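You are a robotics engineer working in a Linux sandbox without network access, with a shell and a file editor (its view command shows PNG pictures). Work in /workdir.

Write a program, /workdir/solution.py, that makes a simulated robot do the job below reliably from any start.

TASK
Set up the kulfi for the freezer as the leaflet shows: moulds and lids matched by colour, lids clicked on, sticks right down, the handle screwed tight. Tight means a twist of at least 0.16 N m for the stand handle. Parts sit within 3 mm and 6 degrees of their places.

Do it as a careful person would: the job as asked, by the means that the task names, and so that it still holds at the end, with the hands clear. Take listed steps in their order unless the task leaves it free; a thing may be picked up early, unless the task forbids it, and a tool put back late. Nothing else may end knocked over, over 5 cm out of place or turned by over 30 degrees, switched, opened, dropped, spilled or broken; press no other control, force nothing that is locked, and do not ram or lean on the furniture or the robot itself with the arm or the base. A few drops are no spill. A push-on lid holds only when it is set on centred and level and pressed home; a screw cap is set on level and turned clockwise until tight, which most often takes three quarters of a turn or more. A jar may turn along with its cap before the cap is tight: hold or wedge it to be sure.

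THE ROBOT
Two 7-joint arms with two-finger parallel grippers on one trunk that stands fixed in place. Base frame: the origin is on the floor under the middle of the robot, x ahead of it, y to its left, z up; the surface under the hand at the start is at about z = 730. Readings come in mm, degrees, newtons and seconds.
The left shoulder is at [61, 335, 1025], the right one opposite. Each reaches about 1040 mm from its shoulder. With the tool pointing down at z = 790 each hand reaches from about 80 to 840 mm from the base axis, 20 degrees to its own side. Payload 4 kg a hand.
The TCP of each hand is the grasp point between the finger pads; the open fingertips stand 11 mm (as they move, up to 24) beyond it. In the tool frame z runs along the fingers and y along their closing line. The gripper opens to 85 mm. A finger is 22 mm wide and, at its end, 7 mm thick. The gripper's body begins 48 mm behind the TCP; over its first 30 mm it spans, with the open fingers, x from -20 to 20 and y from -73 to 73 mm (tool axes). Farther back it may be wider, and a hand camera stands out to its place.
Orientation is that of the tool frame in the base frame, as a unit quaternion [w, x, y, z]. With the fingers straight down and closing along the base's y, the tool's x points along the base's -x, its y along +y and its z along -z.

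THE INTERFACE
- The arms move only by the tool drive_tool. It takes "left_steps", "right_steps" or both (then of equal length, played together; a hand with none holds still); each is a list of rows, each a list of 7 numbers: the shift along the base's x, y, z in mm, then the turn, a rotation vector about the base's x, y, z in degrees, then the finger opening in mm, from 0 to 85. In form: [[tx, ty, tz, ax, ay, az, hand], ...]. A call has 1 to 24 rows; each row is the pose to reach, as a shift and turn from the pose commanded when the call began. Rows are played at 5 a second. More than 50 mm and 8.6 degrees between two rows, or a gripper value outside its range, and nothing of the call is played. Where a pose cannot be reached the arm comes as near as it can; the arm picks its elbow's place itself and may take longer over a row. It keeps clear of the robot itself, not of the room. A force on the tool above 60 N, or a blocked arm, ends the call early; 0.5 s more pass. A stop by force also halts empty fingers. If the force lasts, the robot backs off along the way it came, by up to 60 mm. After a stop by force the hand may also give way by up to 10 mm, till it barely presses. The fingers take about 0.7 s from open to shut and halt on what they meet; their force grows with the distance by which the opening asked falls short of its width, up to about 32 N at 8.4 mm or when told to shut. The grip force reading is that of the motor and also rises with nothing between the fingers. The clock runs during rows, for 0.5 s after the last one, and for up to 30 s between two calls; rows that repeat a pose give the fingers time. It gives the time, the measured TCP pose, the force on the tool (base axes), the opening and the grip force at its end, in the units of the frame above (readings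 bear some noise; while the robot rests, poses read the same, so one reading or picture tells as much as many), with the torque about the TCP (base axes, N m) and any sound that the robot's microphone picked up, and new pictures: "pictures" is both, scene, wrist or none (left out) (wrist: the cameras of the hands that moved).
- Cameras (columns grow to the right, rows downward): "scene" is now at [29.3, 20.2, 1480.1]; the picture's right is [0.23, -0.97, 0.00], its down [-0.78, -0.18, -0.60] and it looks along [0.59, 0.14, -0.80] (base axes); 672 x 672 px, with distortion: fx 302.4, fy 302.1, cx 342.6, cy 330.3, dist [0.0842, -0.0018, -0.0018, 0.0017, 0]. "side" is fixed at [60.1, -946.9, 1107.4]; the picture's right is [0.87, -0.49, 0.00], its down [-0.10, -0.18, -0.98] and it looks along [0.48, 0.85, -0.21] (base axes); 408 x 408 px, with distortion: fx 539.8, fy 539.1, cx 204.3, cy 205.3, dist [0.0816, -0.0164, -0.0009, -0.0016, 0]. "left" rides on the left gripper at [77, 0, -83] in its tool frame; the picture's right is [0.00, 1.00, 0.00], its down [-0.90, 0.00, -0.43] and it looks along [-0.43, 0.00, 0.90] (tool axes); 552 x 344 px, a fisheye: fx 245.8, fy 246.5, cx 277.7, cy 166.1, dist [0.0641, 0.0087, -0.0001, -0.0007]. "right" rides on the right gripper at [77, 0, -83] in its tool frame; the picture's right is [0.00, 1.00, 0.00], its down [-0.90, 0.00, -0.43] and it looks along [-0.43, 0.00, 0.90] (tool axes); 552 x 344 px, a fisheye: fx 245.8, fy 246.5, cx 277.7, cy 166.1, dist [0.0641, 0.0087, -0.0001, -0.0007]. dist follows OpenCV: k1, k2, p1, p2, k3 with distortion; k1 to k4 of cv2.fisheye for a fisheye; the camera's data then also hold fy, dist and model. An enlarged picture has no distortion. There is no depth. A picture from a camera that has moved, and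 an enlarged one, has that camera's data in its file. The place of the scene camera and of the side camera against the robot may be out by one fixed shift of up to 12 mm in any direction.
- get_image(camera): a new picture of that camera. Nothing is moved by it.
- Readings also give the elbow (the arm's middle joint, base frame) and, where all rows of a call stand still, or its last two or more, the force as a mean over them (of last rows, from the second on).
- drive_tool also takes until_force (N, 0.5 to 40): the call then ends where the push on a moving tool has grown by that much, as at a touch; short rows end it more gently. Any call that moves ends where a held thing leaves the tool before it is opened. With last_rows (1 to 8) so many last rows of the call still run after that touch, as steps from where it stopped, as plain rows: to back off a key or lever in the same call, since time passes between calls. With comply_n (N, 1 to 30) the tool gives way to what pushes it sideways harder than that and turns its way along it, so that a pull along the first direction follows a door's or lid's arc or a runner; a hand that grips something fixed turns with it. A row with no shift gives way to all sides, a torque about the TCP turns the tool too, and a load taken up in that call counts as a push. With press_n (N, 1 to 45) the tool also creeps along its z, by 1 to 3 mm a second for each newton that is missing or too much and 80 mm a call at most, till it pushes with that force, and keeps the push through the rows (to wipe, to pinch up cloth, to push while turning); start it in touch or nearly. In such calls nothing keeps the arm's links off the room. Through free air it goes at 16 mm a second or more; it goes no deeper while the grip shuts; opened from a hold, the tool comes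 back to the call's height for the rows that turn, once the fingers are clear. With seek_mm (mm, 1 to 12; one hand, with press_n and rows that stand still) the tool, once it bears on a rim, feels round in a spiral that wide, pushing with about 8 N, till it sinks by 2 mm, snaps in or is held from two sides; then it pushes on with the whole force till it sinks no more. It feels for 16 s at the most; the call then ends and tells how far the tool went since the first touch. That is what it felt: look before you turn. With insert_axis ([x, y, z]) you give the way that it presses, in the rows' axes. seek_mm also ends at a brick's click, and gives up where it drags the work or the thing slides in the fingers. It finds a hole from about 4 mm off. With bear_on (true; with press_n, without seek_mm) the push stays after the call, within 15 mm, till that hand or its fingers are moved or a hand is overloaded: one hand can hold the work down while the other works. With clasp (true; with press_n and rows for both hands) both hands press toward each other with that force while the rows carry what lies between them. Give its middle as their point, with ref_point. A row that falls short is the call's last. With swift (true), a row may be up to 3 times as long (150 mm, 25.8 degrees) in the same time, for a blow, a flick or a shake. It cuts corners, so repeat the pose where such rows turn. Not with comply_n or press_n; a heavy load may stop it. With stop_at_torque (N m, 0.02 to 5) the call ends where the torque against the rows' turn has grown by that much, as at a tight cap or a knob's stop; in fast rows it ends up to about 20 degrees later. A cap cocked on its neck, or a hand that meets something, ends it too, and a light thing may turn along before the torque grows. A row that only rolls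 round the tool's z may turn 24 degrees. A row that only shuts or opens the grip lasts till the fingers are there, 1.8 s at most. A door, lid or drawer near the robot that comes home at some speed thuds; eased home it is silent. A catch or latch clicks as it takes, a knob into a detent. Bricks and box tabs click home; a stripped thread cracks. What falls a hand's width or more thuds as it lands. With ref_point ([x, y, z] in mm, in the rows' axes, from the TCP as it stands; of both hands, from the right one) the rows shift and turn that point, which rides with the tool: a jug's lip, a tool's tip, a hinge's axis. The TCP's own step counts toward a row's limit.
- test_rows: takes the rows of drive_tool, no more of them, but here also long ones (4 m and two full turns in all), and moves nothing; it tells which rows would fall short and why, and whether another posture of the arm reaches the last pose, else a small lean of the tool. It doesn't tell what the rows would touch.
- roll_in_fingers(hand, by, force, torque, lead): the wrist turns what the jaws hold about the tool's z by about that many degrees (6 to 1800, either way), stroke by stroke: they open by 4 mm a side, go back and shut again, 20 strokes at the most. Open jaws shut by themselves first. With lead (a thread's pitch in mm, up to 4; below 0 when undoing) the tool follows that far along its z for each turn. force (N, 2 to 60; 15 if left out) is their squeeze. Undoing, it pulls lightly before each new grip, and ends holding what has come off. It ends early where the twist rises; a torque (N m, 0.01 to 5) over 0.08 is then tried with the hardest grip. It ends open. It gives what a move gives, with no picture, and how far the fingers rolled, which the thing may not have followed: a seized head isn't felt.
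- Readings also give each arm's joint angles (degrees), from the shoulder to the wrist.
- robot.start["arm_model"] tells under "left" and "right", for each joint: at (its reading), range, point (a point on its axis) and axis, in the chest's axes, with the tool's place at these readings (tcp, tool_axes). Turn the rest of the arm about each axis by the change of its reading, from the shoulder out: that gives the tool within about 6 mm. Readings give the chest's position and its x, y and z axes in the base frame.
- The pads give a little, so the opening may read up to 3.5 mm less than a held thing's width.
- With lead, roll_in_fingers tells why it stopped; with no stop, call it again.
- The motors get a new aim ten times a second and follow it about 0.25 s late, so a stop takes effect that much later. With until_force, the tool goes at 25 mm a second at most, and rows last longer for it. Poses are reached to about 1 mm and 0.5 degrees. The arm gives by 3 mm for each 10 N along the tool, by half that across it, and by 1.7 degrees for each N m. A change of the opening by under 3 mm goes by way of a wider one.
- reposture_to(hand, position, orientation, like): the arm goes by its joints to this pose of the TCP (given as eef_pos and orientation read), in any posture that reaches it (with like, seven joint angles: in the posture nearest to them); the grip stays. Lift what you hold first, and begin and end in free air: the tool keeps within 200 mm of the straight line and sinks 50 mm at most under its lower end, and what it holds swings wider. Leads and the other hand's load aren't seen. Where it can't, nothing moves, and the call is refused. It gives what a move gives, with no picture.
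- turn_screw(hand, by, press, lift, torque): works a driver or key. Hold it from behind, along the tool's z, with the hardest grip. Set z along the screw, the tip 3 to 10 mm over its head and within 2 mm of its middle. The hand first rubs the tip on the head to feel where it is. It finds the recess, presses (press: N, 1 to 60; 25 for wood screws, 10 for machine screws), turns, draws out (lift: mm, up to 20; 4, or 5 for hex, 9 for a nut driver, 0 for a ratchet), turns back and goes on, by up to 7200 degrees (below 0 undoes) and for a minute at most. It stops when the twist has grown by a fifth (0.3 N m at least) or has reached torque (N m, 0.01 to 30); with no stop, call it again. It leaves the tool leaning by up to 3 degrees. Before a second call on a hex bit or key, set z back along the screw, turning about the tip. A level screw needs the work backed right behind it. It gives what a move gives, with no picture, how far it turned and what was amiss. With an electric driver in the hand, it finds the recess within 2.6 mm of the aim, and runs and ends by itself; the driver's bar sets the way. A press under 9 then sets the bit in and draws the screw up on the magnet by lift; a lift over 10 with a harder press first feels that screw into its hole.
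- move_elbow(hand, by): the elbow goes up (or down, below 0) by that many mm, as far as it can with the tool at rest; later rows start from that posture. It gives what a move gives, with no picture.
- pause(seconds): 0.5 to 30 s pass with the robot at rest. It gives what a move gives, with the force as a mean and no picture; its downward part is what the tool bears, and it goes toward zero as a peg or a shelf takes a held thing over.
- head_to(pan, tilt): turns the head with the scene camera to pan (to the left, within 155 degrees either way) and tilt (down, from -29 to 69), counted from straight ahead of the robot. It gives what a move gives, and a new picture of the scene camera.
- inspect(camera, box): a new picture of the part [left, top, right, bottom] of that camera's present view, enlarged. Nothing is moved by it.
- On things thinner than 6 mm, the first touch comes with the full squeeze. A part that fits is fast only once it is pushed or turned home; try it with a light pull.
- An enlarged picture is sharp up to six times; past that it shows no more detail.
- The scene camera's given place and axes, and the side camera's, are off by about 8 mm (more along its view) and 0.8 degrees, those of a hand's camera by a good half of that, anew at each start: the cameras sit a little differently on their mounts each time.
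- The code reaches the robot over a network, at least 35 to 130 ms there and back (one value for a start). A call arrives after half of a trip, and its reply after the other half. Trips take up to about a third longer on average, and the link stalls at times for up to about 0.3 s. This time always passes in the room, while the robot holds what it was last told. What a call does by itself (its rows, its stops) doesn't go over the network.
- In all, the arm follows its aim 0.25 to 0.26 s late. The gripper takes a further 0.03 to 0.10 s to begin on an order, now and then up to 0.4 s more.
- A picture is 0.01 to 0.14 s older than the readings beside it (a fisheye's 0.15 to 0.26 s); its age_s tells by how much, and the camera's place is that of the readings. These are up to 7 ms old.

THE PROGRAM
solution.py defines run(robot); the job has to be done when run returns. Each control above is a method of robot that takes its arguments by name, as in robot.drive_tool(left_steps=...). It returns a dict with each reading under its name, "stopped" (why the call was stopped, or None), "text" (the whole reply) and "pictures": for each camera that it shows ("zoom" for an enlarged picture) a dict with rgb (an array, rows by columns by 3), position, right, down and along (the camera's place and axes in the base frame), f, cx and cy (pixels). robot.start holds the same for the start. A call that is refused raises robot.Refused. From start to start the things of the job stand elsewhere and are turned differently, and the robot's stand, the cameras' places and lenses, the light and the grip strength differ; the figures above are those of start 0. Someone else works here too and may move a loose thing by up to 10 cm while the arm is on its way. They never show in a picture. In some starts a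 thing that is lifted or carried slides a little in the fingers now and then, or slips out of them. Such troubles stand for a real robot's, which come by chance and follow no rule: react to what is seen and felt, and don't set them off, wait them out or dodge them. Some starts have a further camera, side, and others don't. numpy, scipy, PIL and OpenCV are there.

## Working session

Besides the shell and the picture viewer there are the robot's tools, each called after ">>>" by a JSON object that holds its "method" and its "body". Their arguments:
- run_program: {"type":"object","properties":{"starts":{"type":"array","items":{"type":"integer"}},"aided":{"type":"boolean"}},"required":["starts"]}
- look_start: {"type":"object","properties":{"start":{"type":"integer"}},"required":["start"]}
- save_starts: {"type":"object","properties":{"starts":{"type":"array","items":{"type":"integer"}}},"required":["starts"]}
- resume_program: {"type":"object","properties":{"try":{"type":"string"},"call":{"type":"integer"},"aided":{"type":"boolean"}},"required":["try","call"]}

Start 0 reads:
t: 0.0
left_eef_pos: [440.0, 133.6, 1053.4]
left_orientation: [0.0, 0.0, 1.0, 0.0]
left_wrist_force: [-1.0, 0.3, -0.2]
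left_wrist_torque: [-0.02, 0.0, -0.01]
left_finger_gap: 85.3
left_grasp_force: 0.0
left_joint angles: [8.9, 18.6, -25.5, 84.7, 8.0, 78.5, 145.2]
left_elbow: [192.2, 314.3, 1424.3]
right_eef_pos: [484.7, -246.2, 1031.1]
right_orientation: [0.0, 0.001, 1.0, 0.0]
right_wrist_force: [0.0, 0.8, -0.2]
right_wrist_torque: [0.03, 0.0, 0.01]
right_finger_gap: 85.1
right_grasp_force: 0.0
right_joint angles: [-30.2, 33.1, -69.1, 86.1, 31.0, 82.1, 139.9]
right_elbow: [249.7, -450.2, 1382.2]
chest position: [-0.0, -0.1, 1024.8]
chest axes: [[1.0, -0.0004, 0.0], [0.0004, 1.0, 0.0], [0.0, 0.0, 1.0]]
head pan, tilt: [13.3, 53.0]
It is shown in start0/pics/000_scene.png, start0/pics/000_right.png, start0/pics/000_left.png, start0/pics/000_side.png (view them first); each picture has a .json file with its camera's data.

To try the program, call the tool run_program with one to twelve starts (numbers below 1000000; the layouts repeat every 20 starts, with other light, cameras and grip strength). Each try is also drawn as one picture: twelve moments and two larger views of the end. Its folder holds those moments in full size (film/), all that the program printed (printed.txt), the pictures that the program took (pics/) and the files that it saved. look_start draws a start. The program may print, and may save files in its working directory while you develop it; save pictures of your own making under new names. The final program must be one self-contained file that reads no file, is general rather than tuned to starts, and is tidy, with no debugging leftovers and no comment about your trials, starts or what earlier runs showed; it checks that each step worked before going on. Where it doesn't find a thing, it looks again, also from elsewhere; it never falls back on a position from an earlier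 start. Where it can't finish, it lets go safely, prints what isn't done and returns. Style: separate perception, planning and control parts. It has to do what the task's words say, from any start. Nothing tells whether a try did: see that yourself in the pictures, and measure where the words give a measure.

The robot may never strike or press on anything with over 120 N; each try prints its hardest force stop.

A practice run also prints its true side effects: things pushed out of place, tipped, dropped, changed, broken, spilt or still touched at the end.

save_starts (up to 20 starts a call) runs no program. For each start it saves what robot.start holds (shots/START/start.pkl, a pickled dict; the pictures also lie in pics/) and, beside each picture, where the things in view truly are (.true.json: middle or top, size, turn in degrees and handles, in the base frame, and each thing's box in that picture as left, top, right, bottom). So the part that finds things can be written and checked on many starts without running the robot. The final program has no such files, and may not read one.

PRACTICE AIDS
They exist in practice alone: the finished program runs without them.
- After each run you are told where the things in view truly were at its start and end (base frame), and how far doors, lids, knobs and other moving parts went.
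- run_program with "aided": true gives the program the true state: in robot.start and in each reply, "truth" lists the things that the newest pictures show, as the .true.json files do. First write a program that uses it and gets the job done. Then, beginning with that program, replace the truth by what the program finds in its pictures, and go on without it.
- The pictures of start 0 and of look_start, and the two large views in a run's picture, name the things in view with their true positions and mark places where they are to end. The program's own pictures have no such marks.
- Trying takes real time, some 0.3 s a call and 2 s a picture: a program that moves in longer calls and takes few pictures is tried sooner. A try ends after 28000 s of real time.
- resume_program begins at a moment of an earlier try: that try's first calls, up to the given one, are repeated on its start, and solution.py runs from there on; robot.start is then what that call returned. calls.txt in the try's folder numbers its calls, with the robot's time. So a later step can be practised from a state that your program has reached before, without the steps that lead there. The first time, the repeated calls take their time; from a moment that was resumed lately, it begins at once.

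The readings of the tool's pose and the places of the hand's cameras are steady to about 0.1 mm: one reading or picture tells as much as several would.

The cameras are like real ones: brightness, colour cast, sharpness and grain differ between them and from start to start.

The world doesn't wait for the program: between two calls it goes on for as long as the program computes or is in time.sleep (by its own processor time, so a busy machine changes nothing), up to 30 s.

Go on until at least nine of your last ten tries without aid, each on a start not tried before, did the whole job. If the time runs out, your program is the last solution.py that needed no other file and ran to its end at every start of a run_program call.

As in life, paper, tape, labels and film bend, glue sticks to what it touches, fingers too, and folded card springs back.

```bash
cd /workdir; ls -laR . | head -50; cat start0/pics/*.json; nproc; python3 -c "import cv2, scipy, numpy; print(cv2.__version__, scipy.__version__, numpy.__version__)"; python3 --version
```

```text
.:
total 16
drwxr-xr-x  4 agent agent 4096 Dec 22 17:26 .
drwxr-xr-x 22 root  root  4096 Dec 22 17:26 ..
drwxr-xr-x  2 agent agent 4096 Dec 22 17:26 pics
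drwxr-xr-x  3 agent agent 4096 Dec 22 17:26 start0

./pics:
total 8
drwxr-xr-x 2 agent agent 4096 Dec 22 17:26 .
drwxr-xr-x 4 agent agent 4096 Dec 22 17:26 ..

./start0:
total 12
drwxr-xr-x 3 agent agent 4096 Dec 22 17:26 .
drwxr-xr-x 4 agent agent 4096 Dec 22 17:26 ..
drwxr-xr-x 2 agent agent 4096 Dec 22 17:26 pics

./start0/pics:
total 1284
drwxr-xr-x 2 agent agent   4096 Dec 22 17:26 .
drwxr-xr-x 3 agent agent   4096 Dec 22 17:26 ..
-rw-r--r-- 1 agent agent    272 Jan  1  1970 000_left.json
-rw-r--r-- 1 agent agent 273207 Jan  1  1970 000_left.png
-rw-r--r-- 1 agent agent    270 Jan  1  1970 000_right.json
-rw-r--r-- 1 agent agent 263029 Jan  1  1970 000_right.png
-rw-r--r-- 1 agent agent    273 Jan  1  1970 000_scene.json
-rw-r--r-- 1 agent agent 524040 Jan  1  1970 000_scene.png
-rw-r--r-- 1 agent agent    276 Jan  1  1970 000_side.json
-rw-r--r-- 1 agent agent 222272 Jan  1  1970 000_side.png
{"position": [362.5, 133.9, 1136.5], "right": [-0.0004, 1.0, -0.0011], "down": [0.9025, 0.0008, 0.4307], "along": [0.4307, -0.0009, -0.9025], "f": 245.8, "cx": 277.7, "cy": 166.1, "fy": 246.5, "dist": [0.0641, 0.0087, -0.0001, -0.0007], "model": "fisheye", "age_s": 0.206}{"position": [407.7, -246.4, 1114.6], "right": [-0.0, 1.0, -0.0008], "down": [0.9022, 0.0005, 0.4315], "along": [0.4315, -0.0007, -0.9022], "f": 245.8, "cx": 277.7, "cy": 166.1, "fy": 246.5, "dist": [0.0641, 0.0087, -0.0001, -0.0007], "model": "fisheye", "age_s": 0.199}{"position": [29.3, 20.2, 1480.1], "right": [0.2302, -0.9731, 0.0], "down": [-0.7768, -0.1837, -0.6024], "along": [0.5862, 0.1386, -0.7982], "f": 302.4, "cx": 342.6, "cy": 330.3, "fy": 302.1, "dist": [0.0842, -0.0018, -0.0018, 0.0017, 0], "model": "radial", "age_s": 0.033}{"position": [60.1, -946.9, 1107.4], "right": [0.8694, -0.4942, 0.0], "down":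 [-0.1021, -0.1797, -0.9784], "along": [0.4835, 0.8506, -0.2067], "f": 539.8, "cx": 204.3, "cy": 205.3, "fy": 539.1, "dist": [0.0816, -0.0164, -0.0009, -0.0016, 0], "model": "radial", "age_s": 0.109}2
4.12.0 1.16.1 2.3.5
Python 3.13.15
```

View /workdir/start0/pics/000_scene.png

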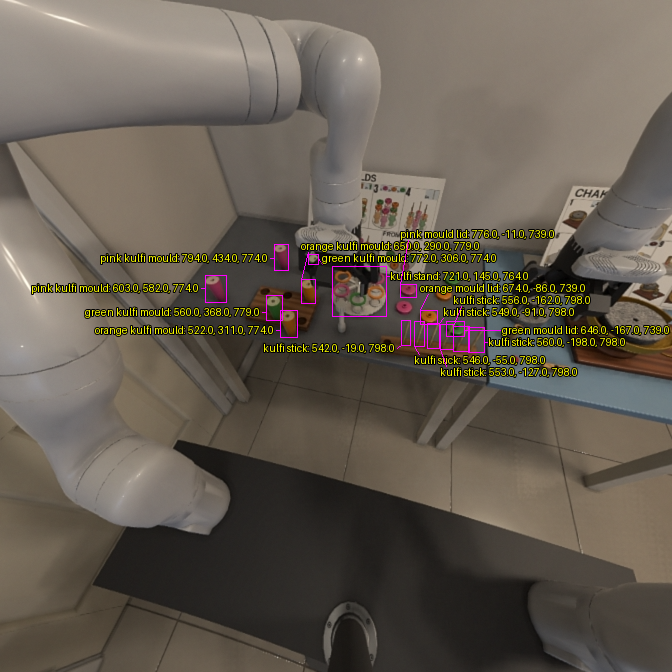

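View /workdir/start0/pics/000_right.png

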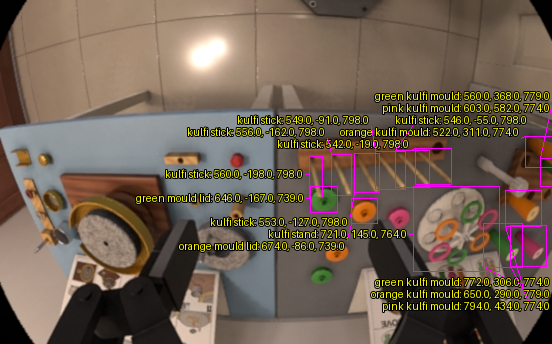

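View /workdir/start0/pics/000_left.png

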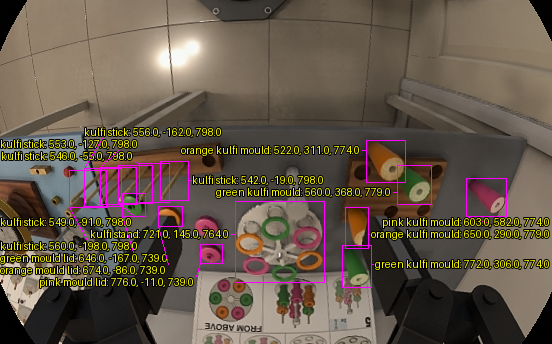

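View /workdir/start0/pics/000_side.png

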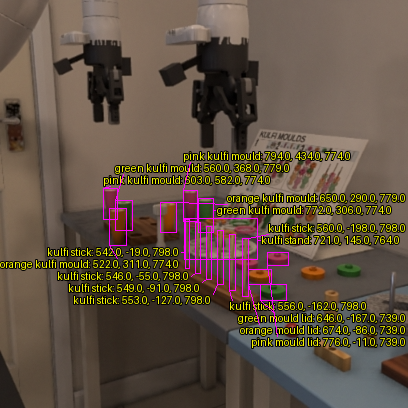

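>>> {"method": "save_starts", "body": {"starts": [0,1,2,3,4,5,6,7,8,9,10,11,12,13,14,15,16,17,18,19]}}

```text
shots/0: start.pkl, pics/000_scene.true.json, pics/000_right.true.json, pics/000_left.true.json, pics/000_side.true.json
shots/1: start.pkl, pics/000_scene.true.json, pics/000_right.true.json, pics/000_left.true.json, pics/000_side.true.json
shots/2: start.pkl, pics/000_scene.true.json, pics/000_right.true.json, pics/000_left.true.json, pics/000_side.true.json
shots/3: start.pkl, pics/000_scene.true.json, pics/000_right.true.json, pics/000_left.true.json, pics/000_side.true.json
shots/4: start.pkl, pics/000_scene.true.json, pics/000_right.true.json, pics/000_left.true.json, pics/000_side.true.json
shots/5: start.pkl, pics/000_scene.true.json, pics/000_right.true.json, pics/000_left.true.json, pics/000_side.true.json
shots/6: start.pkl, pics/000_scene.true.json, pics/000_right.true.json, pics/000_left.true.json, pics/000_side.true.json
shots/7: start.pkl, pics/000_scene.true.json, pics/000_right.true.json, pics/000_left.true.json, pics/000_side.true.json
shots/8: start.pkl, pics/000_scene.true.json, pics/000_right.true.json, pics/000_left.true.json, pics/000_side.true.json
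shots/9: start.pkl, pics/000_scene.true.json, pics/000_right.true.json, pics/000_left.true.json, pics/000_side.true.json
shots/10: start.pkl, pics/000_scene.true.json, pics/000_right.true.json, pics/000_left.true.json, pics/000_side.true.json
shots/11: start.pkl, pics/000_scene.true.json, pics/000_right.true.json, pics/000_left.true.json, pics/000_side.true.json
shots/12: start.pkl, pics/000_scene.true.json, pics/000_right.true.json, pics/000_left.true.json, pics/000_side.true.json
shots/13: start.pkl, pics/000_scene.true.json, pics/000_right.true.json, pics/000_left.true.json, pics/000_side.true.json
shots/14: start.pkl, pics/000_scene.true.json, pics/000_right.true.json, pics/000_left.true.json, pics/000_side.true.json
shots/15: start.pkl, pics/000_scene.true.json, pics/000_right.true.json, pics/000_left.true.json, pics/000_side.true.json
shots/16: start.pkl, pics/000_scene.true.json, pics/000_right.true.json, pics/000_left.true.json, pics/000_side.true.json
shots/17: start.pkl, pics/000_scene.true.json, pics/000_right.true.json, pics/000_left.true.json, pics/000_side.true.json
shots/18: start.pkl, pics/000_scene.true.json, pics/000_right.true.json, pics/000_left.true.json, pics/000_side.true.json
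shots/19: start.pkl, pics/000_scene.true.json, pics/000_right.true.json, pics/000_left.true.json, pics/000_side.true.json
```

```bash
cd /workdir; ls -R shots/0; cat shots/0/pics/000_scene.true.json; echo; cat shots/0/pics/000_left.true.json; python3 -c "
import pickle
s=pickle.load(open('shots/0/start.pkl','rb'))
for k,v in s.items():
    if k=='pictures':
        for c,p in v.items(): print(c,{a:(b if a!='rgb' else b.shape) for a,b in p.items()})
    else: print(k,v)
"
```

```text
shots/0:
pics
start.pkl

shots/0/pics:
000_left.json
000_left.png
000_left.true.json
000_right.json
000_right.png
000_right.true.json
000_scene.json
000_scene.png
000_scene.true.json
000_side.json
000_side.png
000_side.true.json
{"time_s": 0.0, "things": [{"name": "kulfi stand", "centre": [721.0, 145.0, 764.0], "size": [180.0, 180.0, 68.0], "yaw": 9.0, "tilt": 0, "foot_top_z": [730.0, 798.0], "box": [332, 266, 386, 316]}, {"name": "green kulfi mould", "centre": [772.0, 306.0, 774.0], "size": [41.0, 41.0, 88.0], "yaw": -155.0, "tilt": 0, "foot_top_z": [730.0, 818.0], "box": [308, 254, 318, 264]}, {"name": "kulfi stick", "centre": [542.0, -19.0, 798.0], "size": [6.0, 6.0, 125.0], "yaw": -84.0, "tilt": 2, "foot_top_z": [735.0, 860.0], "box": [401, 320, 410, 345]}, {"name": "orange kulfi mould", "centre": [522.0, 311.0, 774.0], "size": [41.0, 41.0, 88.0], "yaw": 8.0, "tilt": 0, "foot_top_z": [730.0, 818.0], "box": [280, 310, 297, 337]}, {"name": "kulfi stick", "centre": [546.0, -55.0, 798.0], "size": [6.0, 6.0, 125.0], "yaw": -84.0, "tilt": 2, "foot_top_z": [735.0, 860.0], "box": [414, 321, 424, 346]}, {"name": "pink kulfi mould", "centre": [603.0, 582.0, 774.0], "size": [41.0, 41.0, 88.0], "yaw": 21.0, "tilt": 0, "foot_top_z": [730.0, 818.0], "box": [205, 275, 226, 302]}, {"name": "kulfi stick",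 "centre": [549.0, -91.0, 798.0], "size": [6.0, 6.0, 125.0], "yaw": -84.0, "tilt": 2, "foot_top_z": [735.0, 860.0], "box": [427, 323, 439, 348]}, {"name": "green kulfi mould", "centre": [560.0, 368.0, 779.0], "size": [41.0, 41.0, 88.0], "yaw": -90.0, "tilt": 0, "foot_top_z": [735.0, 823.0], "box": [266, 295, 282, 320]}, {"name": "kulfi stick", "centre": [553.0, -127.0, 798.0], "size": [6.0, 6.0, 125.0], "yaw": -84.0, "tilt": 2, "foot_top_z": [735.0, 860.0], "box": [440, 324, 453, 349]}, {"name": "orange kulfi mould", "centre": [650.0, 290.0, 779.0], "size": [41.0, 41.0, 88.0], "yaw": -90.0, "tilt": 0, "foot_top_z": [735.0, 823.0], "box": [301, 279, 315, 303]}, {"name": "kulfi stick", "centre": [556.0, -162.0, 798.0], "size": [6.0, 6.0, 125.0], "yaw": -84.0, "tilt": 2, "foot_top_z": [735.0, 860.0], "box": [453, 326, 469, 351]}, {"name": "pink kulfi mould", "centre": [794.0, 434.0, 774.0], "size": [41.0, 41.0, 88.0], "yaw": -21.0, "tilt": 0, "foot_top_z": [730.0, 818.0], "box": [274, 244, 288, 270]}, {"name": "kulfi stick", "centre": [560.0, -198.0, 798.0], "size": [6.0, 6.0, 125.0], "yaw": -84.0, "tilt": 2, "foot_top_z": [735.0, 860.0], "box": [468, 327, 484, 352]}, {"name": "green mould lid", "centre": [646.0, -167.0, 739.0], "size": [48.0, 48.0, 19.0], "yaw": -171.0, "tilt": 0, "foot_top_z": [730.0, 749.0], "box": [446, 321, 464, 336]}, {"name": "orange mould lid", "centre": [674.0, -86.0, 739.0], "size": [48.0, 48.0, 19.0], "yaw": 165.0, "tilt": 0, "foot_top_z": [730.0, 749.0], "box": [420, 310, 437, 324]}, {"name": "pink mould lid", "centre": [776.0, -11.0, 739.0], "size": [48.0, 48.0, 19.0], "yaw": -37.0, "tilt": 0, "foot_top_z": [730.0, 749.0], "box": [400, 284, 416, 297]}]}
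{"time_s": 0.0, "things": [{"name": "kulfi stand", "centre": [721.0, 145.0, 764.0], "size": [180.0, 180.0, 68.0], "yaw": 9.0, "tilt": 0, "foot_top_z": [730.0, 798.0], "box": [235, 201, 324, 282]}, {"name": "green kulfi mould", "centre": [772.0, 306.0, 774.0], "size": [41.0, 41.0, 88.0], "yaw": -155.0, "tilt": 0, "foot_top_z": [730.0, 818.0], "box": [342, 245, 371, 287]}, {"name": "kulfi stick", "centre": [542.0, -19.0, 798.0], "size": [6.0, 6.0, 125.0], "yaw": -84.0, "tilt": 2, "foot_top_z": [735.0, 860.0], "box": [160, 161, 188, 200]}, {"name": "orange kulfi mould", "centre": [522.0, 311.0, 774.0], "size": [41.0, 41.0, 88.0], "yaw": 8.0, "tilt": 0, "foot_top_z": [730.0, 818.0], "box": [366, 140, 405, 182]}, {"name": "kulfi stick", "centre": [546.0, -55.0, 798.0], "size": [6.0, 6.0, 125.0], "yaw": -84.0, "tilt": 2, "foot_top_z": [735.0, 860.0], "box": [139, 163, 169, 202]}, {"name": "pink kulfi mould", "centre": [603.0, 582.0, 774.0], "size": [41.0, 41.0, 88.0], "yaw": 21.0, "tilt": 0, "foot_top_z": [730.0, 818.0], "box": [466, 178, 506, 216]}, {"name": "kulfi stick", "centre": [549.0, -91.0, 798.0], "size": [6.0, 6.0, 125.0], "yaw": -84.0, "tilt": 2, "foot_top_z": [735.0, 860.0], "box": [118, 165, 152, 203]}, {"name": "green kulfi mould", "centre": [560.0, 368.0, 779.0], "size": [41.0, 41.0, 88.0], "yaw": -90.0, "tilt": 0, "foot_top_z": [735.0, 823.0], "box": [397, 165, 431, 204]}, {"name": "kulfi stick", "centre": [553.0, -127.0, 798.0], "size": [6.0, 6.0, 125.0], "yaw": -84.0, "tilt": 2, "foot_top_z": [735.0, 860.0], "box": [100, 167, 136, 204]}, {"name": "orange kulfi mould", "centre": [650.0, 290.0, 779.0], "size": [41.0, 41.0, 88.0], "yaw": -90.0, "tilt": 0, "foot_top_z": [735.0, 823.0], "box": [345, 207, 368, 248]}, {"name": "kulfi stick", "centre": [556.0, -162.0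, 798.0], "size": [6.0, 6.0, 125.0], "yaw": -84.0, "tilt": 2, "foot_top_z": [735.0, 860.0], "box": [84, 168, 121, 206]}, {"name": "pink kulfi mould", "centre": [794.0, 434.0, 774.0], "size": [41.0, 41.0, 88.0], "yaw": -21.0, "tilt": 0, "foot_top_z": [730.0, 818.0]}, {"name": "kulfi stick", "centre": [560.0, -198.0, 798.0], "size": [6.0, 6.0, 125.0], "yaw": -84.0, "tilt": 2, "foot_top_z": [735.0, 860.0], "box": [69, 170, 106, 207]}, {"name": "green mould lid", "centre": [646.0, -167.0, 739.0], "size": [48.0, 48.0, 19.0], "yaw": -171.0, "tilt": 0, "foot_top_z": [730.0, 749.0], "box": [122, 193, 145, 216]}, {"name": "orange mould lid", "centre": [674.0, -86.0, 739.0], "size": [48.0, 48.0, 19.0], "yaw": 165.0, "tilt": 0, "foot_top_z": [730.0, 749.0], "box": [158, 206, 182, 226]}, {"name": "pink mould lid", "centre": [776.0, -11.0, 739.0], "size": [48.0, 48.0, 19.0], "yaw": -37.0, "tilt": 0, "foot_top_z": [730.0, 749.0], "box": [200, 244, 222, 263]}]}stopped None
text t: 0.0
left_eef_pos: [440.0, 133.6, 1053.4]
left_orientation: [0.0, 0.0, 1.0, 0.0]
left_wrist_force: [-1.0, 0.3, -0.2]
left_wrist_torque: [-0.02, 0.0, -0.01]
left_finger_gap: 85.3
left_grasp_force: 0.0
left_joint angles: [8.9, 18.6, -25.5, 84.7, 8.0, 78.5, 145.2]
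left_elbow: [192.2, 314.3, 1424.3]
right_eef_pos: [484.7, -246.2, 1031.1]
right_orientation: [0.0, 0.001, 1.0, 0.0]
right_wrist_force: [0.0, 0.8, -0.2]
right_wrist_torque: [0.03, 0.0, 0.01]
right_finger_gap: 85.1
right_grasp_force: 0.0
right_joint angles: [-30.2, 33.1, -69.1, 86.1, 31.0, 82.1, 139.9]
right_elbow: [249.7, -450.2, 1382.2]
chest position: [-0.0, -0.1, 1024.8]
chest axes: [[1.0, -0.0004, 0.0], [0.0004, 1.0, 0.0], [0.0, 0.0, 1.0]]
head pan, tilt: [13.3, 53.0]
t 0.0
left_eef_pos [440.0, 133.6, 1053.4]
left_orientation [0.0, 0.0, 1.0, 0.0]
left_wrist_force [-1.0, 0.3, -0.2]
left_wrist_torque [-0.02, 0.0, -0.01]
left_finger_gap 85.3
left_grasp_force 0.0
left_joint angles [8.9, 18.6, -25.5, 84.7, 8.0, 78.5, 145.2]
left_elbow [192.2, 314.3, 1424.3]
right_eef_pos [484.7, -246.2, 1031.1]
right_orientation [0.0, 0.001, 1.0, 0.0]
right_wrist_force [0.0, 0.8, -0.2]
right_wrist_torque [0.03, 0.0, 0.01]
right_finger_gap 85.1
right_grasp_force 0.0
right_joint angles [-30.2, 33.1, -69.1, 86.1, 31.0, 82.1, 139.9]
right_elbow [249.7, -450.2, 1382.2]
chest position [-0.0, -0.1, 1024.8]
chest axes [[1.0, -0.0004, 0.0], [0.0004, 1.0, 0.0], [0.0, 0.0, 1.0]]
head pan, tilt [13.3, 53.0]
scene {'position': array([  29.3,   20.2, 1480.1]), 'right': array([ 0.2302, -0.9731,  0.    ]), 'down': array([-0.7768, -0.1837, -0.6024]), 'along': array([ 0.5862,  0.1386, -0.7982]), 'f': 302.4, 'cx': 342.6, 'cy': 330.3, 'fy': 302.1, 'dist': array([ 0.0842, -0.0018, -0.0018,  0.0017,  0.    ]), 'model': 'radial', 'age_s': 0.033, 'rgb': (672, 672, 3)}
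right {'position': array([ 407.7, -246.4, 1114.6]), 'right': array([-0.e+00,  1.e+00, -8.e-04]), 'down': array([9.022e-01, 5.000e-04, 4.315e-01]), 'along': array([ 4.315e-01, -7.000e-04, -9.022e-01]), 'f': 245.8, 'cx': 277.7, 'cy': 166.1, 'fy': 246.5, 'dist': array([ 0.0641,  0.0087, -0.0001, -0.0007]), 'model': 'fisheye', 'age_s': 0.199, 'rgb': (344, 552, 3)}
left {'position': array([ 362.5,  133.9, 1136.5]), 'right': array([-4.0e-04,  1.0e+00, -1.1e-03]), 'down': array([9.025e-01, 8.000e-04, 4.307e-01]), 'along': array([ 4.307e-01, -9.000e-04, -9.025e-01]), 'f': 245.8, 'cx': 277.7, 'cy': 166.1, 'fy': 246.5, 'dist': array([ 0.0641,  0.0087, -0.0001, -0.0007]), 'model': 'fisheye', 'age_s': 0.206, 'rgb': (344, 552, 3)}
side {'position': array([  60.1, -946.9, 1107.4]), 'right': array([ 0.8694, -0.4942,  0.    ]), 'down': array([-0.1021, -0.1797, -0.9784]), 'along': array([ 0.4835,  0.8506, -0.2067]), 'f': 539.8, 'cx': 204.3, 'cy': 205.3, 'fy': 539.1, 'dist': array([ 0.0816, -0.0164, -0.0009, -0.0016,  0.    ]), 'model': 'radial', 'age_s': 0.109, 'rgb': (408, 408, 3)}
arm_model {'left': {'at': [8.92, 18.58, -25.51, 84.7, 8.05, 78.53, 145.15], 'range': [[-175.0, 175.0], [-126.0, 126.0], [-175.0, 175.0], [2.0, 145.0], [-175.0, 175.0], [-117.0, 117.0], [-175.0, 175.0]], 'point': [[60.0, 330.0, -128.4], [60.8, 335.3, 0.0], [128.0, 331.2, 199.4], [190.8, 315.5, 399.7], [354.9, 193.5, 359.2], [440.0, 134.0, 338.1], [439.9, 133.9, 170.6]], 'axis': [[0.0, 0.0, -1.0], [0.1551, 0.9879, 0.0], [0.3147, -0.0494, 0.9479], [0.5432, 0.8283, -0.1372], [0.8041, -0.5602, -0.1988], [0.5717, 0.8205, 0.0001], [0.0, 0.0001, -1.0]], 'slides': [False, False, False, False, False, False, False], 'tcp': [439.9, 133.9, 28.6], 'tool_axes': [[-1.0, 0.0003, 0.0], [0.0003, 1.0, 0.0001], [0.0, 0.0001, -1.0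]]}, 'right': {'at': [-30.17, 33.11, -69.15, 86.09, 31.03, 82.08, 139.87], 'range': [[-175.0, 175.0], [-126.0, 126.0], [-175.0, 175.0], [2.0, 145.0], [-175.0, 175.0], [-117.0, 117.0], [-175.0, 175.0]], 'point': [[60.0, -330.0, -128.4], [57.3, -334.6, 0.0], [153.5, -397.9, 176.2], [249.6, -451.2, 355.7], [404.4, -313.8, 330.4], [484.6, -246.1, 315.9], [484.6, -245.9, 148.4]], 'axis': [[0.0, 0.0, 1.0], [0.5026, 0.8645, 0.0], [-0.4723, 0.2746, -0.8376], [-0.4977, 0.7012, 0.5105], [-0.758, -0.6378, 0.137], [-0.6439, 0.7651, -0.0002], [-0.0008, -0.0004, 1.0]], 'slides': [False, False, False, False, False, False, False], 'tcp': [484.8, -245.9, 6.4], 'tool_axes': [[-1.0, 0.0009, -0.0008], [0.0009, 1.0, 0.0004], [0.0008, 0.0004, -1.0]]}}
```

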